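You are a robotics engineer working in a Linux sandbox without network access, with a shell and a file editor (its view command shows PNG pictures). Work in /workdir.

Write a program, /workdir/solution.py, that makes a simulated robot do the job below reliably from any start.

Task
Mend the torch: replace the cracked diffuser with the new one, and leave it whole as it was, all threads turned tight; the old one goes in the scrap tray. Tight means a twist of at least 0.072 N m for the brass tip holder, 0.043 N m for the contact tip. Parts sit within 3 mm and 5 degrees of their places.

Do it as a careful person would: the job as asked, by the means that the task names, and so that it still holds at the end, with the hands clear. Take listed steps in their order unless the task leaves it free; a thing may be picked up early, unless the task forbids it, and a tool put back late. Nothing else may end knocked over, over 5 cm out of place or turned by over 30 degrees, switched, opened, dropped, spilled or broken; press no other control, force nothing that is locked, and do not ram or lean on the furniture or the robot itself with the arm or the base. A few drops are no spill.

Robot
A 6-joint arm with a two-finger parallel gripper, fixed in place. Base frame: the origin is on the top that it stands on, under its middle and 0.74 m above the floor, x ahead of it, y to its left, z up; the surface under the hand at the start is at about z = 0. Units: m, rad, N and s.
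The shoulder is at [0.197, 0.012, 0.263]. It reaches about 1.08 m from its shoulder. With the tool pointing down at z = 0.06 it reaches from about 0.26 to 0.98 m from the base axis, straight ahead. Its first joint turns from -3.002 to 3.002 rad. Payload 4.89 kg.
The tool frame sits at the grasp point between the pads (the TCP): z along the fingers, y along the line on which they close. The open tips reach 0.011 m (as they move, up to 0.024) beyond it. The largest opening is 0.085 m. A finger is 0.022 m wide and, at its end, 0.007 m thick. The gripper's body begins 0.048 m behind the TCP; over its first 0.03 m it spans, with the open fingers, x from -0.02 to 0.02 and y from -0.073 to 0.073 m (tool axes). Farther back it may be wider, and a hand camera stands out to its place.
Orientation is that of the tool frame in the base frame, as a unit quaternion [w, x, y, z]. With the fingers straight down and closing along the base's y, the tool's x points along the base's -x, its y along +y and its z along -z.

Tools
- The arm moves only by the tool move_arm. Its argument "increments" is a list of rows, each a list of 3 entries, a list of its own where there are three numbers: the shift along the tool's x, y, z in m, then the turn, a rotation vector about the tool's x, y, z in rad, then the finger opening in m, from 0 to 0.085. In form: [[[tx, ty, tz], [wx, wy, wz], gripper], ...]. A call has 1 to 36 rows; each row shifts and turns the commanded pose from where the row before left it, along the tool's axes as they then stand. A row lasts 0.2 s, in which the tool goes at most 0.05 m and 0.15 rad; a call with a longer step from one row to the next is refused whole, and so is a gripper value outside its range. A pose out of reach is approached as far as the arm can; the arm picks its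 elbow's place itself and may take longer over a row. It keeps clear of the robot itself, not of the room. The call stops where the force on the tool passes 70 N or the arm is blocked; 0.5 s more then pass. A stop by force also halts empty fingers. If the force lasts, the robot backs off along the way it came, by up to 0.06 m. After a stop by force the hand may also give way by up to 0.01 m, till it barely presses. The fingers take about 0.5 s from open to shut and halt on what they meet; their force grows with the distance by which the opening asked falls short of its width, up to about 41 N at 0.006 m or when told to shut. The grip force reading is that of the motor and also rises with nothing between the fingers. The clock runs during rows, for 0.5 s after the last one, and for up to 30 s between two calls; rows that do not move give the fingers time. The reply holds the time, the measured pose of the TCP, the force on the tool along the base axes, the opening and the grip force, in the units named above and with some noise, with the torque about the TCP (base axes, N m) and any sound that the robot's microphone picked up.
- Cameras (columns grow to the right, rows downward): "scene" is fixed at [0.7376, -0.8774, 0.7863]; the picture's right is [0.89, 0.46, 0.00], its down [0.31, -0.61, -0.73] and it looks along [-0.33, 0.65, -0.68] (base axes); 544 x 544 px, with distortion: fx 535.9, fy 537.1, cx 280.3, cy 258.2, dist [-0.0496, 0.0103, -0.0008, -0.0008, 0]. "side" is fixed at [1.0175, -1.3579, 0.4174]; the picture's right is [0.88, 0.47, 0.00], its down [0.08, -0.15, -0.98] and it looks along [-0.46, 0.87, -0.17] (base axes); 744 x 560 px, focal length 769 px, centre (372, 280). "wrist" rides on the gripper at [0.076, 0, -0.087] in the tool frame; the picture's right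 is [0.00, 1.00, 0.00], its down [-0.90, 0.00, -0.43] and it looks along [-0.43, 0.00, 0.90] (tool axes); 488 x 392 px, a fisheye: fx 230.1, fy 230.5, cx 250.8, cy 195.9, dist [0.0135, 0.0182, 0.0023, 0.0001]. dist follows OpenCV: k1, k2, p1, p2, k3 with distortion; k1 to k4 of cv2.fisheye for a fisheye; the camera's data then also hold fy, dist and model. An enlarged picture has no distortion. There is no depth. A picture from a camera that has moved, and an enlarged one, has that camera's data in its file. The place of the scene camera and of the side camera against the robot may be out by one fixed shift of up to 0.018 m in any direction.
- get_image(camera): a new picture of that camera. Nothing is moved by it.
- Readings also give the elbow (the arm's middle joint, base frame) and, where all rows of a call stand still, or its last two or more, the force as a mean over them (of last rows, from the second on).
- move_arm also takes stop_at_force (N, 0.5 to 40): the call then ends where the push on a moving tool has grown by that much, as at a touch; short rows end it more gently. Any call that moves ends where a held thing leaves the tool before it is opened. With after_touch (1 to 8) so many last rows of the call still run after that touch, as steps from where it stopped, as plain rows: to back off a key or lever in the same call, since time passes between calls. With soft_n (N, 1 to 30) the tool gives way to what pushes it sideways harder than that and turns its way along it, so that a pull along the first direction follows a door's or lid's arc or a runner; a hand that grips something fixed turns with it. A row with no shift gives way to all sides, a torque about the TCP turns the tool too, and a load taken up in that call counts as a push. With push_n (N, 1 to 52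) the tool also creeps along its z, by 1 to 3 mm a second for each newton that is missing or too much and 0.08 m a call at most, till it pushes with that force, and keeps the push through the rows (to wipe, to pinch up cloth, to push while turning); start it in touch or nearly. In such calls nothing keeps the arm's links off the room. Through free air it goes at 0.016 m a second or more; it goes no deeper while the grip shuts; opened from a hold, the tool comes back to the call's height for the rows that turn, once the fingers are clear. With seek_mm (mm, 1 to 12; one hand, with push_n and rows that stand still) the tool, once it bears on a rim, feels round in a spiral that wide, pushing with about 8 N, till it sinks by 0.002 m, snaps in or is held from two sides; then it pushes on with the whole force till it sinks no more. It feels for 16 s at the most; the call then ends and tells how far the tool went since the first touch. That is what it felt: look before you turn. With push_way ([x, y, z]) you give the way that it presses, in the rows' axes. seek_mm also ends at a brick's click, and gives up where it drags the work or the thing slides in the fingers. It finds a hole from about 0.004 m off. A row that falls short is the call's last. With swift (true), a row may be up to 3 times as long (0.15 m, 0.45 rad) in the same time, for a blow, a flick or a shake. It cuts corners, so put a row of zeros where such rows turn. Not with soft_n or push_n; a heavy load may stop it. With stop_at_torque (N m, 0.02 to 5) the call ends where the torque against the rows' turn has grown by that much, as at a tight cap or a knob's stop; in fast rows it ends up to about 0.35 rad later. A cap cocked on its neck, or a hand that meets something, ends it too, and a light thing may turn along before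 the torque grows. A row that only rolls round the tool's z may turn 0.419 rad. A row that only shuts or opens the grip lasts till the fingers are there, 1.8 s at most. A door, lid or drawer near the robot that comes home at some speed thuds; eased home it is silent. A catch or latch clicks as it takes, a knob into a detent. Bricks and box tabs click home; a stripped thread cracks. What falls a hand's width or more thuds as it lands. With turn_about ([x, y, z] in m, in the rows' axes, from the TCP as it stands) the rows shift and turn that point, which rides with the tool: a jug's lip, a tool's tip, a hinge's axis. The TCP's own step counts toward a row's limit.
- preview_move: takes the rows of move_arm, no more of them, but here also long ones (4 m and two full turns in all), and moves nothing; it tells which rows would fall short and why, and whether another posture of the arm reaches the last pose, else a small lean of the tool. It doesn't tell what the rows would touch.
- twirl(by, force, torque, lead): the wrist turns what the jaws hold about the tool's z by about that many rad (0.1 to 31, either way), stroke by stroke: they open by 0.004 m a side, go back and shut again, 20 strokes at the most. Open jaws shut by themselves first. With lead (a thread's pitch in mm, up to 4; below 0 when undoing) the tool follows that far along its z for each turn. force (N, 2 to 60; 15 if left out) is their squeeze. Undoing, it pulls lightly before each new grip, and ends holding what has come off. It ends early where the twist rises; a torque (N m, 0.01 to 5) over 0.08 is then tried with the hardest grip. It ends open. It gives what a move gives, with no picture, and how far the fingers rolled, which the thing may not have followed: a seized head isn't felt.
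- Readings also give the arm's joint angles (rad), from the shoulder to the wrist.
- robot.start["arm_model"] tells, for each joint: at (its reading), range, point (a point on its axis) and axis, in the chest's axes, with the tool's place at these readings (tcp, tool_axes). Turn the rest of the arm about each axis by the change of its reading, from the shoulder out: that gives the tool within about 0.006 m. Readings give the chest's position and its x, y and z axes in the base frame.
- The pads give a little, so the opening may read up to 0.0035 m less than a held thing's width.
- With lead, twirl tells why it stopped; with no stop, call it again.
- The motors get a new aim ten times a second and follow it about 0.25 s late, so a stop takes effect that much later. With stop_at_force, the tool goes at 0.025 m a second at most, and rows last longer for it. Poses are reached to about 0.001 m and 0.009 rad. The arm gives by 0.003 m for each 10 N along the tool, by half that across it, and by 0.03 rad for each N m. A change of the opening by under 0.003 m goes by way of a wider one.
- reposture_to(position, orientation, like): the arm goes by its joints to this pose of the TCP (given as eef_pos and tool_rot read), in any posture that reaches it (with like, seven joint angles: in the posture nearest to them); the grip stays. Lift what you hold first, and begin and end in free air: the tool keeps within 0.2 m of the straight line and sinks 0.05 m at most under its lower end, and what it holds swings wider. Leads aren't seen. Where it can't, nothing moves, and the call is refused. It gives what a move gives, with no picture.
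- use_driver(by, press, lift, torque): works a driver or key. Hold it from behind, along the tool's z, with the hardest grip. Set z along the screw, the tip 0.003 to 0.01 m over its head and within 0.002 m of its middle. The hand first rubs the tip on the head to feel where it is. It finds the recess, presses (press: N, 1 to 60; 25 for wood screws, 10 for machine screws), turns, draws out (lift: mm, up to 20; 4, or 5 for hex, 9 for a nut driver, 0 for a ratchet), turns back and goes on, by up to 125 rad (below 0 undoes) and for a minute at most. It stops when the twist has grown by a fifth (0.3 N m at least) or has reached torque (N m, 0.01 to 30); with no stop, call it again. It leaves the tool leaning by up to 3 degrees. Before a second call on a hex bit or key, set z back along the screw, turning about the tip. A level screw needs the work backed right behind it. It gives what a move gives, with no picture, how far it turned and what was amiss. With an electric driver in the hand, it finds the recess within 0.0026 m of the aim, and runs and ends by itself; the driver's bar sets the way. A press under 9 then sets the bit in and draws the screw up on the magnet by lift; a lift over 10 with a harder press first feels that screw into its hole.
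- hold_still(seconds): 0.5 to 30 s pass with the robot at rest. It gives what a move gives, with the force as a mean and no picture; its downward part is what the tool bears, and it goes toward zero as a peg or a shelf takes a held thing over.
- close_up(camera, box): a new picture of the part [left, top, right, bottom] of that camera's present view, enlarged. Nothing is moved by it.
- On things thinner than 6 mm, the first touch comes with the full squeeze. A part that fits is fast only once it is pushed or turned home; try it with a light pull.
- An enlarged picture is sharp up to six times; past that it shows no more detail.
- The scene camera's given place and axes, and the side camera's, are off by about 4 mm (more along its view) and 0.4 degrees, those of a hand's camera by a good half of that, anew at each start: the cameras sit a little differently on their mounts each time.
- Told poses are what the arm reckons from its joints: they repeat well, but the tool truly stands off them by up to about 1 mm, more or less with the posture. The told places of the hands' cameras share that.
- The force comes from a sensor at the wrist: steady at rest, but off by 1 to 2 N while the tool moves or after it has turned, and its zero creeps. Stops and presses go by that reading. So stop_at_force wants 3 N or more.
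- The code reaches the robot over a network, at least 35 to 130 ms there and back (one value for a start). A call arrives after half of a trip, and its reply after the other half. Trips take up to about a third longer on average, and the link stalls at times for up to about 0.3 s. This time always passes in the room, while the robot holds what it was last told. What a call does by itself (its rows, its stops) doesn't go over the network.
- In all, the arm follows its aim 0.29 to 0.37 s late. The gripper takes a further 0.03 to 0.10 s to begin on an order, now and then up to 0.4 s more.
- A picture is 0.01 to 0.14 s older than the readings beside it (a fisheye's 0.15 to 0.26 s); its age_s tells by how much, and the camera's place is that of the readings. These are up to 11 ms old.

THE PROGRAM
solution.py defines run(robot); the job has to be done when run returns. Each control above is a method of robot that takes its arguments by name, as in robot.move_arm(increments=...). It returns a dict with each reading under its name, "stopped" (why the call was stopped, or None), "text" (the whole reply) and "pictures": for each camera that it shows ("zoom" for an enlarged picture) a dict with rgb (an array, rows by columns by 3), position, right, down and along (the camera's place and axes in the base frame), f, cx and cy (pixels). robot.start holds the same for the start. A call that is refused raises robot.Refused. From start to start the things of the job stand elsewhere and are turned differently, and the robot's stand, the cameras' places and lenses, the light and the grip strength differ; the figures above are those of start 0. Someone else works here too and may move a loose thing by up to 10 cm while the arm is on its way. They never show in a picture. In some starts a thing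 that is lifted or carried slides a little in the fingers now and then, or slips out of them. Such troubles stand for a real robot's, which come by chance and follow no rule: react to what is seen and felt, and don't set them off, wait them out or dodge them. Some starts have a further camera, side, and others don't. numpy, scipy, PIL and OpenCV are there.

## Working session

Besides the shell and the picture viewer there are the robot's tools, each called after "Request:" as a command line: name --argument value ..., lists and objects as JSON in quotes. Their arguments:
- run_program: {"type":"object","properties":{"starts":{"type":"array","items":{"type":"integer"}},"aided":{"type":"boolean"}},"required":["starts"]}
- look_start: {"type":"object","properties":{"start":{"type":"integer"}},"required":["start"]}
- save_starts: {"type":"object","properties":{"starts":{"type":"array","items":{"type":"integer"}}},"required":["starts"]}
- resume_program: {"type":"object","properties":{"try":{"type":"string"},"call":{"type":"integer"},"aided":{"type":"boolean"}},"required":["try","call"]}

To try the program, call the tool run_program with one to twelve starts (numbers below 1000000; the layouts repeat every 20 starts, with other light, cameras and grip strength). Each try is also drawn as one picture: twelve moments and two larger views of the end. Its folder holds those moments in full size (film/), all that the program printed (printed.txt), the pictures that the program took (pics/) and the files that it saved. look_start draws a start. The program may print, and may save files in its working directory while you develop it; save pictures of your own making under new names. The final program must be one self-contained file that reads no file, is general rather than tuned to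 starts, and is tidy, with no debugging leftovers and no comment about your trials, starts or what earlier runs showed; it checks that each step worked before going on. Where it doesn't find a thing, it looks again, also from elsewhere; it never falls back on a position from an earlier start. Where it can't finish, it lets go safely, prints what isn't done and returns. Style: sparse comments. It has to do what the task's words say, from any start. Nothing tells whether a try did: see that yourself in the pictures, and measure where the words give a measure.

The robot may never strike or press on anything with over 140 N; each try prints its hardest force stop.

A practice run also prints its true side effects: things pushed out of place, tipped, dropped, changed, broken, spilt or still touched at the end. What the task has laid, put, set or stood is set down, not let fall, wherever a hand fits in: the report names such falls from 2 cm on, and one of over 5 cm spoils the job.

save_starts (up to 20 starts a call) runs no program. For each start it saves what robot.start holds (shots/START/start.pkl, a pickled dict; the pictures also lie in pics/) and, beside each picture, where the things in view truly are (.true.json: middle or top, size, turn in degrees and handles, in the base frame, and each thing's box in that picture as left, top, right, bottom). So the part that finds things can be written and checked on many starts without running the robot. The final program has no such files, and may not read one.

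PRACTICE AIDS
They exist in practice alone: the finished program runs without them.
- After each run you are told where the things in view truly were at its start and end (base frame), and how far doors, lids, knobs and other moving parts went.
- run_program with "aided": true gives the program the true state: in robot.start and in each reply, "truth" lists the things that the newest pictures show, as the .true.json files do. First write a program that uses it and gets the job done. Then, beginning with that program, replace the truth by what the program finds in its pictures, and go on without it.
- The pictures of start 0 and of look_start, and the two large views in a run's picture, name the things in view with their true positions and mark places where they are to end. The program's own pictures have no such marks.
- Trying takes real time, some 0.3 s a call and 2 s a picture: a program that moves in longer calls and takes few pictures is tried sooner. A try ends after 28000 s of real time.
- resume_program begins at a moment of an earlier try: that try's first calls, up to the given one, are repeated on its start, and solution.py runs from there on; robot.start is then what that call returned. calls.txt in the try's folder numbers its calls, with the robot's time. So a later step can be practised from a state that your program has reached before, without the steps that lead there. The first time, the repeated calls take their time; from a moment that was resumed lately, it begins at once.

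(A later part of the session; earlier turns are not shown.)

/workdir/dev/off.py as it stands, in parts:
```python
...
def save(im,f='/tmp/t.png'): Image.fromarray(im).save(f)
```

```bash
cd /workdir && sed -n '421,$p' src/c_job.py
```

```text
        yaw = middle + np.clip(wrap(hand.yaw + (facing + np.pi - seen.way if lying else 0) - middle), -2.7, 2.7)
        self.lay_down(part, place, yaw, hand.tilt, Sighting(place, seen.way + yaw - hand.yaw if lying else None))
        return True

    def lay_down(self, part, xy, yaw, tilt, left):
        if not self.set_down(part, xy, 0.03, yaw, tilt):
            raise Trouble(f'the {part.name} could not be set down')
        self.table.parts[part] = left

    # Parts on the torch

    def grip_height(self, part):
        return part.seat + part.hold + self.rise

    def over_torch(self, z, yaw=None):
        hand = self.hand
        if yaw is None:
            middle = hand.middle_yaw(self.table.torch)
            yaw = np.clip(hand.yaw, middle - 2.2, middle + 2.2)
        self.travel(self.table.torch, z, yaw)

    def probe(self, part):
        """Feels for the part's top with the fingertips: how far over its seat it is, None if it is not on the torch."""
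        hand = self.hand
        top = part.seat + part.height + FINGERTIP + self.rise
        start = max(part.post + part.height + FINGERTIP + self.rise, top + 0.01) + 0.005
        self.over_torch(start)
        hand.set_fingers(0.0 if part is HOLDER else 0.0145)
        touched = hand.touch(top - 0.0045)
        height = hand.p[2] - top
        hand.to_height(hand.p[2] + 0.006)
        return height if touched and height > -0.003 else None

    def take_hold(self, part, height=0.0, yaw=None):
        """Grips the part on the torch, so far over its seat."""
        hand = self.hand
        hand.set_fingers(part.opening)
        z = self.grip_height(part) + height
        self.over_torch(z, yaw)
        if not hand.grasp(part):
            hand.set_fingers(part.opening)
            raise Trouble(f'the {part.name} was not found on the torch')
        self.offset = np.zeros(3)

    def regrip(self, part, turn=0.0, z=None, widths=None):
        hand = self.hand
        hand.set_fingers(0.026)
        if turn:
            hand.spin(turn)
        if z is not None:
            hand.go(at(self.table.torch, z))
        if not hand.grasp(part, widths):
            raise Slipped(f'the {part.name} got away')

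    def find_flats(self):
        """Turns the hand until the fingers lie on the holder's flats, where it is narrowest."""
        hand = self.hand
        side = -np.sign(hand.roll) or 1
        for _ in range(5):
            before = hand.width
            if before < 0.0165:
                return
            self.regrip(HOLDER, -side * (np.pi / 6 - np.arccos(min(before / 0.0184, 1))))
            if hand.width > before:
                side = -side

    def wind(self, roll):
        """The turn, in whole flats, that brings the wrist nearest to this angle without passing it."""
        flats = (self.hand.roll - roll) / (np.pi / 3)
        return (np.ceil(flats) if roll > 0 else np.floor(flats)) * np.pi / 3

    def is_fast(self, force=5):
        """Tries the held part with a light pull and comes back; stays up if it follows."""
        hand = self.hand
        z = hand.aim[2]
        if not hand.to_height(z + 0.006, stop_at_force=force):
            return False
        hand.to_height(z)
        return True

    def unscrew(self):
        hand = self.hand
        stroke = 4 * np.pi / 3
        z = hand.aim[2]
        self.find_flats()
        for _ in range(14):
            self.regrip(HOLDER, self.wind(2.85), z)
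            z += PITCH * stroke / (2 * np.pi)
            hand.to_height(z + 0.0005)
            hand.spin(stroke)
            if not self.is_fast():
                return
        raise Trouble('the tip holder did not come off')

    def take_off(self, part):
        """Moves the part from the torch to the table, or the cracked one to the tray."""
        hand, table = self.hand, self.table
        height = 0.0
        for _ in range(6):
            try:
                if height is None:
                    self.fetch(part)
                else:
                    self.take_hold(part, height, hand.middle_yaw(table.torch) - 2.0 if part is HOLDER else None)
                    if part is HOLDER:
                        self.unscrew()
                    hand.to_height(part.post + part.hold + self.rise + 0.012, step=0.008)
                return self.scrap(part) if part is OLD else self.park(part)
            except Trouble as trouble:
                height = self.recover(part, trouble)
        raise Trouble(f'the {part.name} could not be taken off')

    def recover(self, part, trouble):
        """Gets the hand free after a mishap and tells where the part is on the torch, if it is."""
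        hand = self.hand
        print(f'{trouble}; trying again')
        self.let_go()
        height = self.probe(part)
        if height is not None:
            self.table.parts.pop(part, None)
        return height

    def let_go(self):
        """Leaves what is held on the torch or on the table, and lifts the open hand."""
        hand, table = self.hand, self.table
        part = hand.load
        if part and not (apart(hand.p, table.torch) < 0.01 and hand.p[2] - part.hold < part.post - 0.004):
            try:
                self.park(part)
            except Slipped:
                pass
        hand.set_fingers(max(0.04, min(hand.width + 0.012, 0.085)))
        hand.to_height(max(hand.aim[2], 0.24))
        if hand.tilt:
            hand.go(tilt=0.0)

    def axis_point(self, z, nudge=0.0):
        """Where the TCP must be for the held part to be on the torch's axis."""
        return at(self.table.torch + nudge, z) - self.hand.aim_R @ self.offset

    def work_down(self, part, z, nudges):
        """Lowers the held part towards z; where it catches, twists it under a light press, a little aside each time."""
        hand = self.hand
        hand.touch(z - 0.003)
        for nudge in nudges:
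            if hand.p[2] < z + 0.0045:
                break
            level = hand.p[2]
            hand.to_height(level + 0.0007)
            hand.go(self.axis_point(level + 0.0007, nudge), hand.yaw + 0.45 * (hand.roll > -2.4))
            hand.to_height(level - 0.002)
            hand.spin(-0.45, 0.12)
            hand.touch(z - 0.003)
        return hand.p[2] - z

    def push_on(self, part):
        """Seats the held part; lets go only if it is well down over the torch."""
        hand = self.hand
        z = self.grip_height(part)
        entry = z + SNAP * (part is NOZZLE)
        left = self.work_down(part, entry, NUDGES[:7])
        safe = part.post - part.seat - (0.035 if part in (NOZZLE, GUARD) else 0.007)
        if hand.p[2] - z > safe:
            left = self.work_down(part, entry, NUDGES[7:])
        if hand.p[2] - z > safe:
            hand.to_height(hand.p[2] + 0.01)
            raise Trouble(f'the {part.name} did not go over the torch')
        if part is NOZZLE and left < 0.006:
            hand.touch(z - 0.006, 25)
        hand.to_height(hand.p[2])

    def start_thread(self):
        """Turns the held holder into its thread, until a pull no longer lifts it."""
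        hand = self.hand
        entry = self.grip_height(HOLDER) + THREAD
        for nudge in NUDGES:
            hand.go(self.axis_point(hand.aim[2], nudge))
            hand.touch(entry - 0.008)
            z = hand.p[2]
            hand.to_height(z - 0.0015)
            self.turn_in()
            hand.to_height(hand.p[2])
            if self.is_fast():
                return
            hand.to_height(z + 0.004)
            hand.spin(hand.roll + 2.5)
        hand.to_height(entry + 0.02)
        raise Trouble('the tip holder did not take the thread')

    def turn_in(self):
        """One clockwise stroke; true if the twist rose."""
        hand = self.hand
        while hand.roll < 1.3:
            if hand.spin(-np.pi / 3, 0.15, stop_at_torque=0.1):
                return True
        return False

    def tighten(self, part, twist, widths=None):
        """Turns on in small steps until the twist is felt; returns the most that was felt."""
        hand = self.hand
        hand.set_fingers(0.026)
        if hand.roll > 1.8:
            hand.spin(2 * np.pi / 3)
        zero, felt = hand.mean_twist(), 0.0
        for _ in range(3):
            if not hand.grasp(part, widths):
                raise Trouble(f'the {part.name} could not be gripped')
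            for _ in range(10):
                hand.spin(-0.03)
                if hand.twist - zero > twist:
                    break
            loaded = hand.mean_twist()
            hand.set_fingers(0.026)
            zero = hand.mean_twist()
            felt = max(felt, loaded - zero)
            if felt > 0.85 * twist:
                break
        return felt

    def screw_on(self):
        hand = self.hand
        self.start_thread()
        z = self.grip_height(HOLDER) + 0.002
        self.regrip(HOLDER, 0.0, z)
        self.find_flats()
        for _ in range(14):
            self.regrip(HOLDER, self.wind(-2.85), z)
            hand.to_height(z - 0.001)
            if self.turn_in() and self.tighten(HOLDER, 0.17) > 0.12:
                return
        raise Trouble('the tip holder did not come tight')

    def tighten_tip(self):
        hand = self.hand
        z, widths = self.grip_height(HOLDER) + 0.0245, (0.008, 0.0125)
        hand.set_fingers(0.026)
        self.over_torch(z)
        for _ in range(12):
            if self.tighten(HOLDER, 0.085, widths) > 0.058:
                return
            self.regrip(HOLDER, self.wind(-2.85), z, widths)
            self.turn_in()
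        raise Trouble('the contact tip did not come tight')

    def put_on(self, part):
        """Fits the part from the table, until its top is felt at the right height."""
        hand, table = self.hand, self.table
        height = None
        for _ in range(8):
            try:
                middle = hand.middle_yaw(table.torch)
                if height is None:
                    self.fetch(part)
                    z = part.post + part.hold + self.rise + 0.008
                    self.over_torch(z + 0.008, middle + 2.5 if part is HOLDER else None)
                    hand.go(self.axis_point(z))
                else:
                    turn = np.copysign(np.pi / 2, hand.roll)
                    self.take_hold(part, height, middle + 2.5 if part is HOLDER else hand.yaw + turn)
                table.parts.pop(part, None)
                if part is HOLDER:
                    self.screw_on()
                else:
                    self.push_on(part)
                hand.set_fingers(part.opening)
                height = self.probe(part)
                if height is not None and height < 0.002:
                    return
            except Trouble as trouble:
                height = self.recover(part, trouble)
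        raise Trouble(f'the {part.name} could not be fitted')

    def measure_torch(self):
        height = self.probe(NOZZLE)
        if height is None or height > 0.01:
            raise Trouble('the nozzle was not felt where it was seen')
        self.rise = height

    def check_scrap(self):
        """Looks whether the cracked diffuser is in the tray, and puts it there if not."""
        table = self.table
        for _ in range(3):
            self.hand.set_fingers(0.05)
            self.locate_tray()
            seen = self.inspect(OLD, Sighting(table.tray, None)) or self.locate(OLD)
            if seen is None:
                break
            if table.in_tray(seen.xy):
                return
            try:
                self.fetch(OLD)
                self.scrap(OLD)
            except Slipped as trouble:
                print(f'{trouble}; trying again')
        raise Trouble('the cracked diffuser was not seen in the tray')

    def clear(self):
        self.let_go()
        self.hand.to_height(max(self.hand.aim[2], 0.34))


NUDGES = np.vstack([np.zeros(3), circle(0.0008, n=6), circle(0.0016, n=8), circle(0.0026, n=10)])[:, :2]


def plan(job):
    steps = [('find the torch', job.find_torch, ()), ('measure the torch', job.measure_torch, ())]
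    steps += [(f'take off the {p.name}', job.take_off, (p,)) for p in (NOZZLE, GUARD, HOLDER, RING, OLD)]
    steps += [(f'fit the {p.name}', job.put_on, (p,)) for p in (NEW, RING, HOLDER)]
    steps += [('tighten the contact tip', job.tighten_tip, ())]
    steps += [(f'fit the {p.name}', job.put_on, (p,)) for p in (GUARD, NOZZLE)]
    steps += [('see the cracked diffuser in the tray', job.check_scrap, ())]
    return steps


def run(robot):
    job = Job(robot)
    steps = plan(job)
    try:
        while steps:
            _, step, arguments = steps[0]
            step(*arguments)
            steps.pop(0)
        print('The torch is mended.')
    except (Trouble, robot.Refused) as trouble:
        print(f'Stopped: {trouble}. Not done: ' + '; '.join(name for name, _, _ in steps) + '.')
    try:
        job.clear()
    except (Trouble, robot.Refused) as trouble:
        print(f'The hand could not be cleared: {trouble}.')
```

```bash
cd /workdir && ls dev runs | head -120; cat dev/trace.py dev/drop.py dev/from.sh dev/ev.sh dev/sum.sh dev/map.py dev/off.py; cat /tmp/p.py; cat dev/stats.py
```

```text
dev:
base.py
drop.py
e1.py
e10.py
e2.py
e3.py
e4.py
e5.py
e6.py
e7.py
e8.py
e9.py
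ev.sh
flip.py
from.sh
last.sh
map.py
off.py
prev.py
stats.py
sum.sh
tile.py
trace.py
x1.py

runs:
002_start0
003_start0
004_start0
005_start0
006_start0
007_start0
008_start0
009_start0
010_start0
011_start0
012_start0
013_start0
014_start0
015_start1
015_start10
015_start11
015_start12
015_start2
015_start3
015_start4
015_start5
015_start6
015_start7
015_start8
015_start9
016_start1
017_start11
017_start14
017_start16
017_start17
017_start2
017_start3
017_start5
017_start6
017_start8
018_start0
019_start0
020_start0
021_start0
022_start0
023_start0
024_start1
025_start10
025_start11
025_start12
025_start13
025_start2
025_start3
025_start4
025_start5
025_start6
025_start7
025_start8
025_start9
026_start1
027_start8
028_start5
029_start14
030_start14
030_start15
030_start16
030_start17
030_start18
030_start19
030_start20
030_start21
030_start22
030_start23
030_start24
030_start25


import sys as _sys, functools as _ft, time as _time, traceback as _tb
_F = open('dbg.txt', 'w', buffering=1)
_D = [0]; _N = [0]
def _fmt(v):
    if isinstance(v, Part): return v.name
    if isinstance(v, Sighting): return 'S(%.4f %.4f way=%s mis=%.2f%s)' % (*v.xy, None if v.way is None else round(float(v.way), 2), v.misfit, ' UP' * bool(v.upturned))
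    if isinstance(v, (float, np.floating)): return '%.4f' % v
    if isinstance(v, np.ndarray): return str(np.round(v, 4).tolist()) if v.size < 5 else 'arr'
    if isinstance(v, (list, tuple)): return '[' + ','.join(_fmt(x) for x in v[:6]) + ']'
    if isinstance(v, (View, Grid, Job, Table, Hand)): return ''
    return str(v)
def _wrap(f, name, enter=True):
    @_ft.wraps(f)
    def g(*a, **k):
        s = name + '(' + ' '.join(_fmt(x) for x in a).strip() + ')'
        if enter: print(' ' * _D[0] + '> ' + s, file=_F)
        _D[0] += 1
        try: r = f(*a, **k)
        except BaseException as e:
            print(' ' * (_D[0] - 1) + '! ' + name, repr(e), file=_F); raise
        finally: _D[0] -= 1
        if r is not None or name in ('probe', 'inspect', 'locate'): print(' ' * _D[0] + '< ' + s + ' = ' + _fmt(r), file=_F)
        return r
    return g
for _n, _f in list(vars(Job).items()):
    if callable(_f) and _n not in ('__init__', 'travel', 'over_torch', 'axis_point', 'grip_height', 'wind', 'best_yaw', 'regrip', 'overview', 'room', 'hover'):
        setattr(Job, _n, _wrap(_f, _n))
for _n in ('find_torch', 'find_tray', 'find_mouth', 'find_part'):
    globals()[_n] = _wrap(globals()[_n], _n, False)
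_SKIP = ('time_s','eef_pos','tool_rot','force','torque','width','grasp_force','joint angles','elbow','chest position','chest axes', 'mean force', "joints allow a turn about the tool's z of")
class _Proxy:
    def __init__(s, robot): s._r = robot; s.start = robot.start; s.Refused = robot.Refused
    def __getattr__(s, n):
        f = getattr(s._r, n)
        def g(**k):
            r = f(**k); _N[0] += 1
            fr = _sys._getframe(1); names = []
            while fr and len(names) < 3:
                if fr.f_code.co_name not in ('g', 'send', 'go', '<genexpr>', 'to_height'): names.append(fr.f_code.co_name)
                fr = fr.f_back
            if 'eef_pos' not in r: print(' ' * _D[0] + '. #%d picture' % _N[0], file=_F)
            else:
                ex = [l[:60] for l in r['text'].split('\n') if l.split(':')[0] not in _SKIP and n == 'move_arm']
                print(' ' * _D[0] + '. #%d t%.0f %s p%s q6 %.2f w%.4f F%s Tz%.3f %s' % (_N[0], r['time_s'], '/'.join(names[:2]), r['eef_pos'], r['joint angles'][-1], r['width'], r['force'], r['torque'][2], ex or ''), file=_F)
            return r
        return g
import pickle as _pk, zlib as _zl, base64 as _b64
_STATE = None
_PARTS = {p.name: p for p in (NOZZLE, GUARD, HOLDER, RING, OLD, NEW)}
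def _dump(job, i):
    t, h = job.table, job.hand
    if t.grid is None: return
    d = dict(i=i, torch=t.torch, tray=t.tray, tray_angle=t.tray_angle, parts={p.name: vars(s) for p, s in t.parts.items()}, taken=t.taken, tall=t.tall < 0,
             rise=job.rise, wood=h.wood, shift=h.camera_shift, lens=dict(h.lens, rgb=np.zeros_like(h.lens['rgb'])))
    open('state_%d.txt' % _N[0], 'w').write(_b64.b64encode(_zl.compress(_pk.dumps(d))).decode())
def _restore(job):
    d = _pk.loads(_zl.decompress(_b64.b64decode(_STATE))); t, h = job.table, job.hand
    t.torch, t.tray, t.tray_angle, t.taken = d['torch'], d['tray'], d['tray_angle'], d['taken']
    t.parts = {_PARTS[k]: Sighting(**v) for k, v in d['parts'].items()}
    t.grid = Grid(t.torch, 0.6, 0.003); t.tall = t.grid.distance_to(d['tall']); t.unmark()
    job.rise, h.wood, h.camera_shift, h.lens = d['rise'], d['wood'], d['shift'], d['lens']
    return d['i']
_plan = plan
def plan(job):
    def one(i, f):
        def g(*a): _dump(job, i); print('== step', i, 'after call', _N[0], file=_F); return f(*a)
        return g
    steps = [(n, one(i, f), a) for i, (n, f, a) in enumerate(_plan(job))]
    return steps[_restore(job):] if _STATE else steps
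_run = run
def run(robot):
    try: _run(_Proxy(robot))
    except Exception:
        print('CRASH'); _tb.print_exc(file=_F); print(_tb.format_exc()[-200:])

_RNG = [None]; _DROPS = [0]; _MAXDROPS = 3; _P = 0.14
_send = Hand.send
def send(self, rows, **stops):
    if _RNG[0] is None:
        _RNG[0] = np.random.default_rng(int(np.asarray(self.robot.start['pictures']['scene']['rgb']).sum()))
    rng = _RNG[0]
    far = sum(np.linalg.norm(r[0]) for r in rows)
    if self.load and not stops and far > 0.05 and self.aim[2] > 0.15 and _DROPS[0] < _MAXDROPS and rng.random() < _P:
        _DROPS[0] += 1
        k = int(rng.integers(len(rows) // 3, len(rows)))
        rows = [[r[0], r[1], r[2] if i < k else min(self.width + 0.005, 0.085)] for i, r in enumerate(rows)]
        rows += [[[0, 0, 0], [0, 0, 0], rows[-1][2]]] * 3 + [self.row()]
        print('DROP', self.load.name, 'call', _N[0], 'row', k, 'of', len(rows) - 4, file=_F)
        print('DROP', self.load.name, 'call', _N[0])
    return _send(self, rows, **stops)
Hand.send = send
#!/bin/bash
# from.sh run call [extra files]
cd /workdir; echo "_STATE = '$(cat runs/$1/state_$2.txt)'" > /tmp/state.py; shift; shift; ./build.sh dev/trace.py /tmp/state.py "$@"
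#!/bin/bash
# ev.sh run : events only
cd /workdir; grep '== step\|DROP\|^ *! \|> recover\|< inspect\|< pick\|< probe\|< turning_place\|< set_down\|< centre.*False\|> take_stock\|< work_down' runs/$1/dbg.txt | sed 's/^ *//; s/tip holder/H/g; s/new diffuser/N/g; s/cracked diffuser/O/g; s/insulator ring/R/g; s/spatter guard/G/g; s/nozzle/Z/g; s/way=//g; s/mis=//g' | cut -c1-${2:-120}
#!/bin/bash
cd /workdir; grep -v '^ *\. \|find_part\|> is_fast\|> turn_in\|candidates\|> set_down\|> probe\|> inspect\|> locate\|> centre\|> work_down\|> tighten(' runs/$1/dbg.txt | cut -c1-${2:-170} | uniq -c | sed -e 's/^ *1 //'
exec(open('/workdir/dev/off.py').read())
import zlib,base64
PARTS={p.name:p for p in (NOZZLE,GUARD,HOLDER,RING,OLD,NEW)}
class R: pass
def mk(run,call):
    s=int(run.split('start')[1])%20
    r=R(); r.start=pickle.load(open(f'/workdir/shots/{s}/start.pkl','rb')); job=Job(r)
    d=pickle.loads(zlib.decompress(base64.b64decode(open(f'/workdir/runs/{run}/state_{call}.txt').read()))); t=job.table
    t.torch,t.tray,t.tray_angle,t.taken=d['torch'],d['tray'],d['tray_angle'],d['taken']
    t.parts={PARTS[k]:Sighting(**v) for k,v in d['parts'].items()}
    t.grid=Grid(t.torch,0.6,0.003); t.tall=t.grid.distance_to(d['tall']); t.unmark(); return job
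def draw(job,part=None,marks=()):
    t=job.table; im=np.full(t.taken.shape+(3,),200,np.uint8); im[t.taken]=(90,90,90); im[t.tall<0]=(40,40,100)
    if part: im[t.freedom(part)>0]=(160,255,160)
    for p,s in t.parts.items(): im[t.grid.distance(s.xy)<p.radius]=(255,0,0)
    im[t.grid.distance(t.torch)<0.014]=(255,140,0); im[t.grid.distance(job.hand.pivot)<0.02]=(0,255,255)
    for xy in marks: im[t.grid.distance(xy)<0.005]=(255,0,255)
    return im[::-1,::-1].copy()
def state(run,step):
    for l in open(f'/workdir/runs/{run}/dbg.txt'):
        if l.startswith(f'== step {step} '): return int(l.split()[-1])
import json,glob,sys,os,pickle
from PIL import Image
for _f in ('a_vision','b_hand','c_job'): exec(open(f'/workdir/src/{_f}.py').read())
np.set_printoptions(precision=4,suppress=True,linewidth=200)
def load(f):
    d=json.load(open(f[:-4]+'.json')); d['rgb']=np.array(Image.open(f).convert('RGB')); return d
PAL={'wood':(120,90,50),'pale':(170,170,170),'white':(255,255,255),'copper':(255,120,0),'yellow':(255,255,0),'red':(255,0,0),'green':(0,200,0),'blue':(0,80,255),'brown':(120,0,120)}
def paint(v):
    o=np.zeros_like(v.rgb)
    for k,c in PAL.items(): o[v.colours[k]]=c
    return o
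def save(im,f='/tmp/t.png'): Image.fromarray(im).save(f)
exec(open('/workdir/dev/off.py').read())
run=sys.argv[1]; ims=[]
w=View(load(sorted(glob.glob(f'/workdir/runs/{run}/pics/0*_wrist.png'))[1])).wood
for n in sys.argv[2:]:
    v=View(load(glob.glob(f'/workdir/runs/{run}/pics/{n}_*.png')[0]),w)
    pad=lambda a: np.pad(a,((0,488-a.shape[0]),(0,488-a.shape[1]),(0,0)))
    ims.append(np.vstack([pad(v.rgb),pad(paint(v))]))
save(np.hstack(ims))
import glob,re,sys,collections
HOLD={'nozzle':.071,'spatter guard':.03,'tip holder':.0255,'insulator ring':.0255,'cracked diffuser':.033,'new diffuser':.029}
mis=collections.defaultdict(list)
for f in sorted(sum([glob.glob(f'/workdir/runs/{p}_start*/dbg.txt') for p in sys.argv[1:]],[])):
    out=[]; cur=None; L=open(f).read().split('\n')
    for i,l in enumerate(L):
        m=re.search(r'> set_down\(([a-z ]+) \[(.*)',l)
        if m: cur=m.group(1); plain=m.group(2).count(' ')<=2
        m=re.search(r'touch/set_down p\[[^,]*,[^,]*, ([\d.]+)\]',l)
        if m and plain: out.append('%s%+.1f'%(cur[:2],1000*(float(m.group(1))-HOLD[cur])))
        m=re.search(r'< inspect\(([a-z ]+) S.*= S\(\S+ \S+ way=(\S+) mis=([\d.]+)',l)
        if m: mis[m.group(1),m.group(2)!='None'].append(float(m.group(3)))
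    print(f.split('/')[3],' '.join(out),end=' | ')
print()
for k,v in sorted(mis.items()): print(k,len(v),[x for x in sorted(v)[-12:]])
```

```bash
cd /workdir && dev/ev.sh 030_start25 | tail -60; cat runs/030_start25/printed.txt | tail
```

```text
== step 0 after call 0
> take_stock([,])
== step 1 after call 14
< probe(Z) = 0.0000
== step 2 after call 19
< set_down(Z [0.2747, -0.4109] 0.0710) = True
== step 3 after call 32
< set_down(G [0.4967, -0.5039] 0.0300) = True
== step 4 after call 45
< set_down(H [0.3887, -0.2549] 0.0255) = True
== step 5 after call 113
< set_down(R [0.5597, -0.4469] 0.0255) = True
== step 6 after call 126
DROP O call 134 row 4 of 5
! locate_tray Slipped('the O slipped out')
! scrap Slipped('the O slipped out')
> recover(O the O slipped out)
< probe(O) = None
> take_stock([,])
! fetch Trouble('the O was not found')
> recover(O the O was not found)
< probe(O) = None
> take_stock([,])
! fetch Trouble('the O was not found')
> recover(O the O was not found)
< probe(O) = None
> take_stock([,])
! fetch Trouble('the O was not found')
> recover(O the O was not found)
< probe(O) = None
> take_stock([,])
! fetch Trouble('the O was not found')
> recover(O the O was not found)
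< probe(O) = 0.0039
! take_hold Trouble('the O was not found on the torch')
> recover(O the O was not found on the torch)
< probe(O) = None
! take_off Trouble('the O could not be taken off')
DROP cracked diffuser call 134
the cracked diffuser slipped out; trying again
the cracked diffuser was not found; trying again
the cracked diffuser was not found; trying again
the cracked diffuser was not found; trying again
the cracked diffuser was not found; trying again
the cracked diffuser was not found on the torch; trying again
Stopped: the cracked diffuser could not be taken off. Not done: take off the cracked diffuser; fit the new diffuser; fit the insulator ring; fit the tip holder; tighten the contact tip; fit the spatter guard; fit the nozzle; see the cracked diffuser in the tray.
```

```bash
cd /workdir && grep -n -B3 -A14 'probe(cracked diffuser) = 0.0039' runs/030_start25/dbg.txt | cut -c1-200; grep -n -B6 'probe(cracked diffuser) = None' runs/030_start25/dbg.txt | cut -c1-200 | head -20; ls runs/030_start25/pics | head -80 | tr '\n' ' '; ls runs/030_start25
```

```text
545-   . #278 t426 set_fingers/probe p[0.4116, -0.3948, 0.1928] q6 1.70 w0.0144 F[1.2, 5.7, -1.7] Tz0.030 
546-   . #279 t428 touch/probe p[0.4115, -0.3946, 0.1529] q6 1.70 w0.0148 F[-0.5, 1.6, -1.0] Tz0.010 ['stopped in row 2: the force on the tool changed by as much a']
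547-   . #280 t429 probe/recover p[0.4117, -0.3948, 0.1596] q6 1.70 w0.0144 F[0.1, -0.3, -0.1] Tz0.000 
548:  < probe(cracked diffuser) = 0.0039
549- < recover(cracked diffuser the cracked diffuser was not found) = 0.0039
550- > take_hold(cracked diffuser 0.0039 None)
551-  . #281 t430 set_fingers/take_hold p[0.4117, -0.3948, 0.1596] q6 1.70 w0.0424 F[0.1, 0.0, -0.1] Tz-0.010 
552-  . #282 t431 travel/over_torch p[0.4117, -0.3948, 0.1596] q6 1.70 w0.0424 F[0.0, -0.2, -0.2] Tz0.000 
553-  . #283 t432 realign/travel p[0.4124, -0.3925, 0.1585] q6 1.70 w0.0424 F[-0.2, -0.9, 0.1] Tz0.000 
554-  . #284 t434 travel/over_torch p[0.4125, -0.3926, 0.1382] q6 1.70 w0.0424 F[-0.3, -0.1, 0.2] Tz0.000 
555-  . #285 t435 set_fingers/grasp p[0.4125, -0.3925, 0.1383] q6 1.71 w0.0120 F[-0.3, -0.3, 1.2] Tz-0.010 
556-  . #286 t436 set_fingers/take_hold p[0.4125, -0.3926, 0.1383] q6 1.71 w0.0428 F[-0.3, -0.3, 0.1] Tz0.000 
557- ! take_hold Trouble('the cracked diffuser was not found on the torch')
558- > recover(cracked diffuser the cracked diffuser was not found on the torch)
559-  > let_go()
560-   . #287 t437 set_fingers/let_go p[0.4125, -0.3925, 0.1382] q6 1.71 w0.0547 F[-0.7, -0.7, -0.2] Tz0.000 
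561-   . #288 t438 let_go/recover p[0.4124, -0.3926, 0.2402] q6 1.71 w0.0547 F[-0.9, 0.1, -0.3] Tz-0.010 
562-  > probe(cracked diffuser)
205-   . #138 t201 travel/over_torch p[0.4128, -0.3928, 0.2403] q6 0.14 w0.0401 F[0.4, 0.3, -0.3] Tz0.020 
206-   . #139 t202 realign/travel p[0.4133, -0.393, 0.2402] q6 0.14 w0.0401 F[0.2, 0.0, -0.4] Tz0.000 
207-   . #140 t203 travel/over_torch p[0.4129, -0.393, 0.1921] q6 0.13 w0.0401 F[0.1, 0.3, -0.1] Tz0.010 
208-   . #141 t204 set_fingers/probe p[0.413, -0.393, 0.1921] q6 0.13 w0.0148 F[0.4, 0.2, -0.3] Tz0.000 
209-   . #142 t207 touch/probe p[0.4127, -0.3928, 0.1447] q6 0.13 w0.0148 F[-0.1, 0.4, -0.3] Tz0.010 
210-   . #143 t208 probe/recover p[0.4128, -0.3925, 0.1504] q6 0.13 w0.0148 F[0.0, 0.1, -1.1] Tz-0.020 
211:  < probe(cracked diffuser) = None
--
290-  > probe(cracked diffuser)
291-   . #174 t257 travel/over_torch p[0.413, -0.3934, 0.38] q6 -1.44 w0.0619 F[-0.4, -3.7, 0.5] Tz-0.020 
292-   . #175 t259 travel/over_torch p[0.4123, -0.3938, 0.1923] q6 -1.44 w0.0619 F[-0.6, -3.2, 1.1] Tz-0.020 
293-   . #176 t260 set_fingers/probe p[0.4123, -0.3938, 0.1923] q6 -1.44 w0.0141 F[-0.6, -2.9, 1.2] Tz-0.020 
294-   . #177 t263 touch/probe p[0.4123, -0.3934, 0.145] q6 -1.44 w0.0141 F[0.2, 0.7, 0.2] Tz0.010 
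295-   . #178 t264 probe/recover p[0.4121, -0.3934, 0.1508] q6 -1.44 w0.0141 F[0.1, 0.2, -0.5] Tz0.000 
296:  < probe(cracked diffuser) = None
--
374-  > probe(cracked diffuser)
375-   . #208 t312 travel/over_torch p[0.4118, -0.3939, 0.3799] q6 1.70 w0.0619 F[1.3, 5.2, -2.5] Tz0.030 
376-   . #209 t314 travel/over_torch p[0.4124, -0.3938, 0.1916] q6 1.70 w0.0619 F[1.6, 4.7, -1.8] Tz0.050 
377-   . #210 t316 set_fingers/probe p[0.4124, -0.3938, 0.1917] q6 1.70 w0.0148 F[1.2, 5.0, -1.8] Tz0.050 
000_scene.json 000_scene.png 000_side.json 000_side.png 000_wrist.json 000_wrist.png 006_wrist.json 006_wrist.png 009_wrist.json 009_wrist.png 013_zoom.json 013_zoom.png 016_zoom.json 016_zoom.png 178_wrist.json 178_wrist.png 181_wrist.json 181_wrist.png 184_wrist.json 184_wrist.png 187_wrist.json 187_wrist.png 189_wrist.json 189_wrist.png 192_wrist.json 192_wrist.png 195_wrist.json 195_wrist.png 198_wrist.json 198_wrist.png 200_wrist.json 200_wrist.png 203_wrist.json 203_wrist.png 216_wrist.json 216_wrist.png 219_wrist.json 219_wrist.png 221_wrist.json 221_wrist.png 225_wrist.json 225_wrist.png 227_wrist.json 227_wrist.png 230_wrist.json 230_wrist.png 232_wrist.json 232_wrist.png 236_wrist.json 236_wrist.png 238_wrist.json 238_wrist.png 241_wrist.json 241_wrist.png 253_wrist.json 253_wrist.png 256_wrist.json 256_wrist.png 259_wrist.json 259_wrist.png 262_wrist.json 262_wrist.png 264_wrist.json 264_wrist.png 267_wrist.json 267_wrist.png 269_wrist.json 269_wrist.png 273_wrist.json 273_wrist.png 275_wrist.json 275_wrist.png 278_wrist.json 278_wrist.png 290_wrist.json 290_wrist.png 293_wrist.json 293_wrist.png 295_wrist.json 295_wrist.png calls.txt
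dbg.txt
film
film.png
pics
printed.txt
solution.py
state_113.txt
state_126.txt
state_14.txt
state_19.txt
state_32.txt
state_45.txt
```

```bash
cd /workdir && sed -n 540,548p runs/030_start25/dbg.txt | cut -c1-200; grep -n 'reposture' runs/030_start25/calls.txt | tail -4; tail -30 runs/030_start25/calls.txt | cut -c1-200 | head -20
```

```text
   . #274 t420 set_fingers/let_go p[0.4129, -0.595, 0.3802] q6 1.57 w0.0623 F[0.5, 5.8, -2.2] Tz0.050 
   . #275 t421 let_go/recover p[0.4129, -0.5949, 0.3802] q6 1.57 w0.0623 F[0.5, 6.0, -1.7] Tz0.030 
  > probe(cracked diffuser)
   . #276 t422 travel/over_torch p[0.4123, -0.395, 0.3801] q6 1.70 w0.0623 F[0.2, 5.3, -2.6] Tz0.030 
   . #277 t424 travel/over_torch p[0.4116, -0.3948, 0.1927] q6 1.70 w0.0623 F[0.9, 5.7, -1.7] Tz0.020 
   . #278 t426 set_fingers/probe p[0.4116, -0.3948, 0.1928] q6 1.70 w0.0144 F[1.2, 5.7, -1.7] Tz0.030 
   . #279 t428 touch/probe p[0.4115, -0.3946, 0.1529] q6 1.70 w0.0148 F[-0.5, 1.6, -1.0] Tz0.010 ['stopped in row 2: the force on the tool changed by as much a']
   . #280 t429 probe/recover p[0.4117, -0.3948, 0.1596] q6 1.70 w0.0144 F[0.1, -0.3, -0.1] Tz0.000 
  < probe(cracked diffuser) = 0.0039
117:117 169.5 s reposture_to
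130:130 187.9 s reposture_to
139:139 201.5 s reposture_to
283:283 432.3 s reposture_to
267 409.9 s move_arm
268 410.0 s get_image
269 414.0 s move_arm
270 414.0 s get_image
271 416.4 s move_arm
272 417.5 s move_arm
273 417.6 s get_image
274 419.8 s move_arm
275 420.8 s move_arm
276 422.5 s move_arm
277 424.4 s move_arm
278 425.8 s move_arm
279 428.4 s move_arm
280 429.3 s move_arm
281 430.5 s move_arm
282 431.4 s move_arm
283 432.3 s reposture_to
284 433.5 s move_arm
285 434.8 s move_arm
286 435.9 s move_arm
```

```bash
cd /workdir && python3 /tmp/p.py 030_start25 178 181 184 187
```

```text
(no output)
```

View /tmp/t.png

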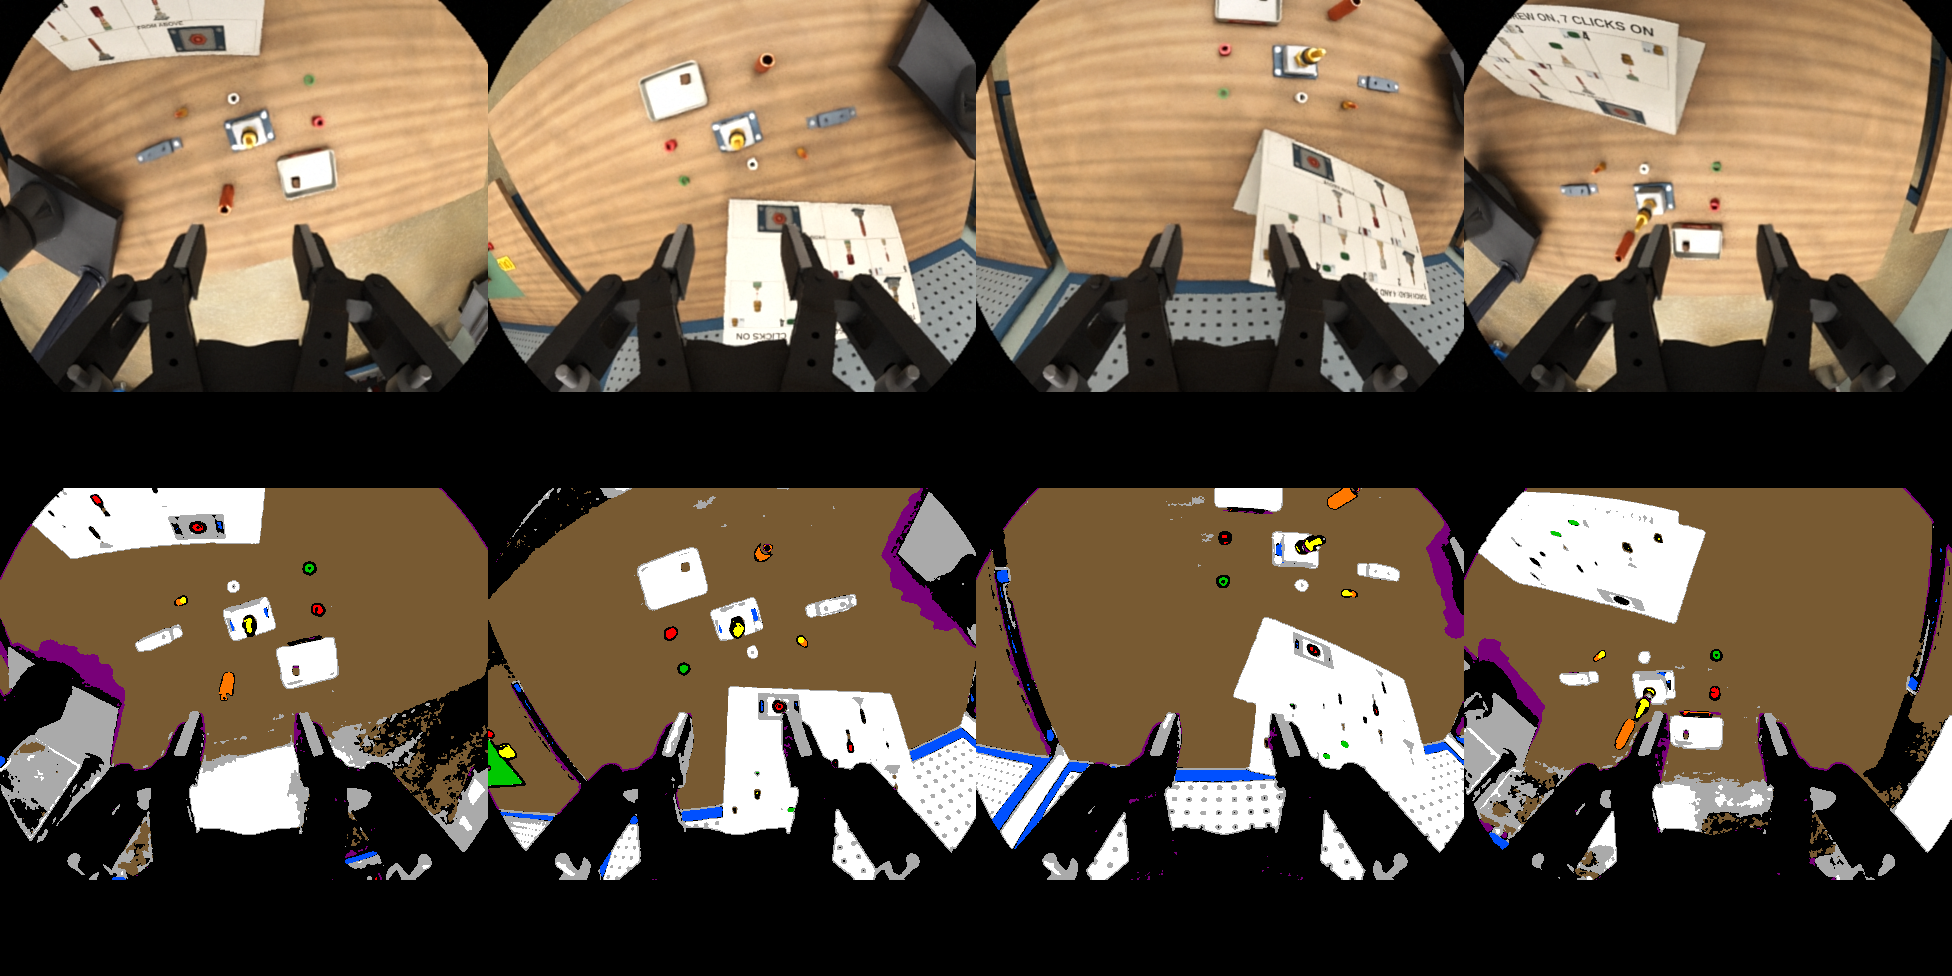

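```bash
cd /workdir && grep -n 'tighten' runs/030_start24/dbg.txt | sed 's/p\[[^]]*\]//; s/F\[[^]]*\]//; s/mean_twist/mt/; s/set_fingers/sf/' | awk '{$1="";print}' | cut -c1-70 | head -90 | paste - - ; grep -n -A22 'def tighten' bak/src_v1/c_job.py | head -50
```

```text
 > tighten(tip holder 0.1700)	 . #776 t1094 sf/tighten q6 -2.36 w0.0260 Tz0.000
 . #777 t1095 mt/tighten q6 -2.36 w0.0260 Tz-0.010	 . #778 t1096 mt/tighten q6 -2.36 w0.0260 Tz0.000
 . #779 t1097 mt/tighten q6 -2.36 w0.0260 Tz-0.010	 . #781 t1099 spin/tighten q6 -2.34 w0.0161 Tz0.080
 . #782 t1100 spin/tighten q6 -2.31 w0.0161 Tz0.110	 . #783 t1101 spin/tighten q6 -2.28 w0.0161 Tz0.170
 . #784 t1102 mt/tighten q6 -2.28 w0.0161 Tz0.070	 . #785 t1102 mt/tighten q6 -2.28 w0.0161 Tz0.050
 . #786 t1103 mt/tighten q6 -2.28 w0.0161 Tz0.060	 . #787 t1104 sf/tighten q6 -2.28 w0.0260 Tz0.000
 . #788 t1105 mt/tighten q6 -2.28 w0.0260 Tz0.000	 . #789 t1106 mt/tighten q6 -2.28 w0.0260 Tz0.010
 . #790 t1107 mt/tighten q6 -2.28 w0.0260 Tz0.000	 . #792 t1109 spin/tighten q6 -2.25 w0.0161 Tz0.140
 . #793 t1110 spin/tighten q6 -2.22 w0.0161 Tz0.150	 . #794 t1111 spin/tighten q6 -2.19 w0.0161 Tz0.200
 . #795 t1112 mt/tighten q6 -2.19 w0.0161 Tz0.090	 . #796 t1113 mt/tighten q6 -2.19 w0.0161 Tz0.070
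 . #797 t1114 mt/tighten q6 -2.18 w0.0161 Tz0.070	 . #798 t1115 sf/tighten q6 -2.18 w0.0260 Tz0.000
 . #799 t1116 mt/tighten q6 -2.18 w0.0260 Tz0.000	 . #800 t1117 mt/tighten q6 -2.18 w0.0260 Tz0.000
 . #801 t1118 mt/tighten q6 -2.18 w0.0260 Tz0.000	 . #803 t1120 spin/tighten q6 -2.16 w0.0161 Tz0.200
 . #804 t1121 mt/tighten q6 -2.16 w0.0161 Tz0.090	 . #805 t1122 mt/tighten q6 -2.16 w0.0161 Tz0.070
 . #806 t1123 mt/tighten q6 -2.16 w0.0161 Tz0.060	 . #807 t1124 sf/tighten q6 -2.15 w0.0260 Tz0.000
 . #808 t1125 mt/tighten q6 -2.15 w0.0260 Tz-0.010	 . #809 t1126 mt/tighten q6 -2.15 w0.0260 Tz0.000
 . #810 t1127 mt/tighten q6 -2.15 w0.0260 Tz-0.010	 < tighten(tip holder 0.1700) = 0.0800
 > tighten(tip holder 0.1700)	 . #816 t1132 sf/tighten q6 -2.15 w0.0260 Tz-0.010
 . #817 t1133 mt/tighten q6 -2.15 w0.0260 Tz-0.010	 . #818 t1134 mt/tighten q6 -2.15 w0.0260 Tz-0.010
 . #819 t1135 mt/tighten q6 -2.15 w0.0260 Tz-0.010	 . #821 t1137 spin/tighten q6 -2.13 w0.0161 Tz0.150
 . #822 t1138 spin/tighten q6 -2.10 w0.0161 Tz0.260	 . #823 t1139 mt/tighten q6 -2.09 w0.0161 Tz0.110
 . #824 t1140 mt/tighten q6 -2.09 w0.0161 Tz0.100	 . #825 t1141 mt/tighten q6 -2.09 w0.0161 Tz0.080
 . #826 t1142 sf/tighten q6 -2.09 w0.0260 Tz0.000	 . #827 t1143 mt/tighten q6 -2.09 w0.0260 Tz0.010
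 . #828 t1144 mt/tighten q6 -2.09 w0.0260 Tz0.010	 . #829 t1145 mt/tighten q6 -2.09 w0.0260 Tz0.000
 . #831 t1147 spin/tighten q6 -2.07 w0.0161 Tz0.280	 . #832 t1148 mt/tighten q6 -2.06 w0.0161 Tz0.120
 . #833 t1149 mt/tighten q6 -2.06 w0.0161 Tz0.090	 . #834 t1150 mt/tighten q6 -2.06 w0.0161 Tz0.100
 . #835 t1151 sf/tighten q6 -2.06 w0.0260 Tz0.010	 . #836 t1152 mt/tighten q6 -2.06 w0.0260 Tz0.020
 . #837 t1153 mt/tighten q6 -2.06 w0.0260 Tz0.000	 . #838 t1154 mt/tighten q6 -2.06 w0.0260 Tz0.010
 . #840 t1156 spin/tighten q6 -2.04 w0.0164 Tz0.380	 . #841 t1157 mt/tighten q6 -2.03 w0.0164 Tz0.170
 . #842 t1158 mt/tighten q6 -2.03 w0.0164 Tz0.130	 . #843 t1158 mt/tighten q6 -2.03 w0.0164 Tz0.120
 . #844 t1160 sf/tighten q6 -2.03 w0.0260 Tz0.000	 . #845 t1160 mt/tighten q6 -2.03 w0.0260 Tz0.000
 . #846 t1161 mt/tighten q6 -2.03 w0.0260 Tz0.000	 . #847 t1162 mt/tighten q6 -2.03 w0.0260 Tz0.010
 < tighten(tip holder 0.1700) = 0.1367	 tighten_tip()
 . #855 t1172 sf/tighten_tip q6 -2.02 w0.0260 Tz-0.020	 > tighten(tip holder 0.0850 [0.0080,0.0125])
 . #859 t1175 sf/tighten q6 -2.02 w0.0260 Tz0.010	 . #860 t1176 mt/tighten q6 -2.02 w0.0260 Tz0.010
 . #861 t1177 mt/tighten q6 -2.02 w0.0260 Tz0.010	 . #862 t1178 mt/tighten q6 -2.02 w0.0260 Tz0.010
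 . #864 t1180 spin/tighten q6 -1.99 w0.0104 Tz0.120	 . #865 t1181 mt/tighten q6 -1.98 w0.0104 Tz0.060
 . #866 t1182 mt/tighten q6 -1.98 w0.0104 Tz0.050	 . #867 t1183 mt/tighten q6 -1.98 w0.0104 Tz0.050
 . #868 t1184 sf/tighten q6 -1.98 w0.0255 Tz0.000	 . #869 t1185 mt/tighten q6 -1.98 w0.0255 Tz0.000
 . #870 t1186 mt/tighten q6 -1.98 w0.0255 Tz0.000	 . #871 t1187 mt/tighten q6 -1.98 w0.0255 Tz0.000
 . #873 t1189 spin/tighten q6 -1.96 w0.0104 Tz0.070	 . #874 t1190 spin/tighten q6 -1.93 w0.0104 Tz0.060
 . #875 t1191 spin/tighten q6 -1.90 w0.0104 Tz0.060	 . #876 t1192 spin/tighten q6 -1.87 w0.0104 Tz0.020
 . #877 t1193 spin/tighten q6 -1.84 w0.0104 Tz0.090	 . #878 t1194 mt/tighten q6 -1.84 w0.0104 Tz0.060
 . #879 t1194 mt/tighten q6 -1.84 w0.0104 Tz0.050	 . #880 t1195 mt/tighten q6 -1.84 w0.0104 Tz0.040
 . #881 t1196 sf/tighten q6 -1.84 w0.0260 Tz0.000	 . #882 t1197 mt/tighten q6 -1.84 w0.0260 Tz0.000
535:    def tighten(self, part, twist, widths=None):
536-        """Turns on in small steps until the twist is felt; returns the most that was felt."""
537-        hand = self.hand
538-        hand.set_fingers(0.026)
539-        if hand.roll > 1.8:
540-            hand.spin(2 * np.pi / 3)
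541-        zero, felt = hand.twist, 0.0
542-        for _ in range(3):
543-            if not hand.grasp(part, widths):
544-                raise Trouble(f'the {part.name} could not be gripped')
545-            for _ in range(10):
546-                hand.spin(-0.03)
547-                if hand.twist - zero > twist:
548-                    break
549-            loaded = hand.twist
550-            hand.set_fingers(0.026)
551-            zero = hand.twist
552-            felt = max(felt, loaded - zero)
553-            if felt > 0.85 * twist:
554-                break
555-        return felt
556-
557-    def screw_on(self):
--
570:    def tighten_tip(self):
571-        hand = self.hand
572-        z, widths = self.grip_height(HOLDER) + 0.0245, (0.008, 0.0125)
573-        hand.set_fingers(0.026)
574-        self.over_torch(z)
575-        for _ in range(12):
576-            if self.tighten(HOLDER, 0.085, widths) > 0.058:
577-                return
578-            self.regrip(HOLDER, self.wind(-2.85), z, widths)
579-            self.turn_in()
580-        raise Trouble('the contact tip did not come tight')
581-
582-    def put_on(self, part):
583-        """Fits the part from the table, until its top is felt at the right height."""
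584-        hand, table = self.hand, self.table
585-        height = None
586-        for _ in range(8):
587-            try:
588-                middle = hand.middle_yaw(table.torch)
589-                if height is None:
590-                    self.fetch(part)
591-                    z = part.post + part.hold + self.rise + 0.008
592-                    self.over_torch(z + 0.008, middle + 2.5 if part is HOLDER else None)
```

```bash
cd /workdir && dev/ev.sh 030_start24 | grep -n 'N' | head -30; ls runs/030_start24/pics/*zoom.png | xargs -n1 basename | tr '\n' ' '
```

```text
16:< inspect(N S(0.4753 -0.1450 2.52 0.70)) = None
18:< inspect(N S(0.5225 -0.1787 -0.58 0.96)) = S(0.4942 -0.1597 None 1.32)
19:< pick(N [0.4942, -0.1597, 0.029] 0.9131) = False
20:< inspect(N S(0.4942 -0.1597 None 1.32)) = S(0.4942 -0.1595 None 1.56)
21:< pick(N [0.49, -0.1637, 0.029] 0.7837 0.0000 0.0320) = False
22:< inspect(N S(0.4942 -0.1595 None 1.56)) = None
24:< inspect(N S(0.5717 -0.2103 None 0.88)) = None
25:< inspect(N S(0.6375 -0.2566 None 0.92)) = None
26:< inspect(N S(0.5703 -0.3074 2.07 1.30)) = S(0.5703 -0.3085 None 0.20)
27:< pick(N [0.5703, -0.3085, 0.029] 0.7892) = True
28:< centre(N) = False
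29:DROP N call 301 row 1 of 5
30:! set_down Slipped('the N slipped out')
31:! park Slipped('the N slipped out')
32:! fetch Slipped('the N slipped out')
33:> recover(N the N slipped out)
34:< probe(N) = None
35:< inspect(N S(0.5703 -0.3085 None 0.20)) = S(0.5684 -0.3076 None 0.26)
36:< pick(N [0.5684, -0.3076, 0.029] 0.7881) = True
37:< centre(N) = False
38:< set_down(N [0.4694, -0.5376] 0.0290) = True
39:< inspect(N S(0.4694 -0.5376 None 0.00)) = S(0.4700 -0.5386 None 0.23)
40:< pick(N [0.47, -0.5386, 0.029] -0.7298) = True
41:DROP N call 344 row 4 of 6
42:> recover(N the N slipped out)
43:< probe(N) = None
44:< inspect(N S(0.4700 -0.5386 None 0.23)) = None
46:< inspect(N S(0.6484 -0.2648 2.51 0.87)) = None
47:< inspect(N S(0.6011 -0.2316 None 1.08)) = None
48:< inspect(N S(0.6855 -0.2909 -0.56 1.11)) = S(0.6639 -0.2762 None 1.74)
013_zoom.png 017_zoom.png 1022_zoom.png 183_zoom.png 188_zoom.png 194_zoom.png 198_zoom.png 212_zoom.png 218_zoom.png 229_zoom.png 240_zoom.png 245_zoom.png 251_zoom.png 255_zoom.png 269_zoom.png 274_zoom.png 281_zoom.png 285_zoom.png 291_zoom.png 297_zoom.png 303_zoom.png 308_zoom.png 312_zoom.png 318_zoom.png 325_zoom.png 331_zoom.png 337_zoom.png 358_zoom.png 376_zoom.png 403_zoom.png 406_zoom.png 419_zoom.png 425_zoom.png 430_zoom.png 436_zoom.png 442_zoom.png 448_zoom.png 453_zoom.png 458_zoom.png 464_zoom.png 470_zoom.png 476_zoom.png 482_zoom.png 489_zoom.png 493_zoom.png 504_zoom.png 508_zoom.png 515_zoom.png 527_zoom.png 531_zoom.png 543_zoom.png 547_zoom.png 559_zoom.png 564_zoom.png 574_zoom.png 579_zoom.png 590_zoom.png 594_zoom.png 600_zoom.png 606_zoom.png 620_zoom.png 625_zoom.png 631_zoom.png 637_zoom.png 642_zoom.png 646_zoom.png 652_zoom.png 657_zoom.png 663_zoom.png 668_zoom.png 687_zoom.png 717_zoom.png 753_zoom.png 
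```

```bash
cd /workdir && python3 /tmp/p.py 030_start24 198 212 358 687 && python3 -c "
from PIL import Image
im=Image.open('/tmp/t.png'); im.resize((im.width*2//3,im.height*2//3)).save('/tmp/t.png')"
```

```text
(no output)
```

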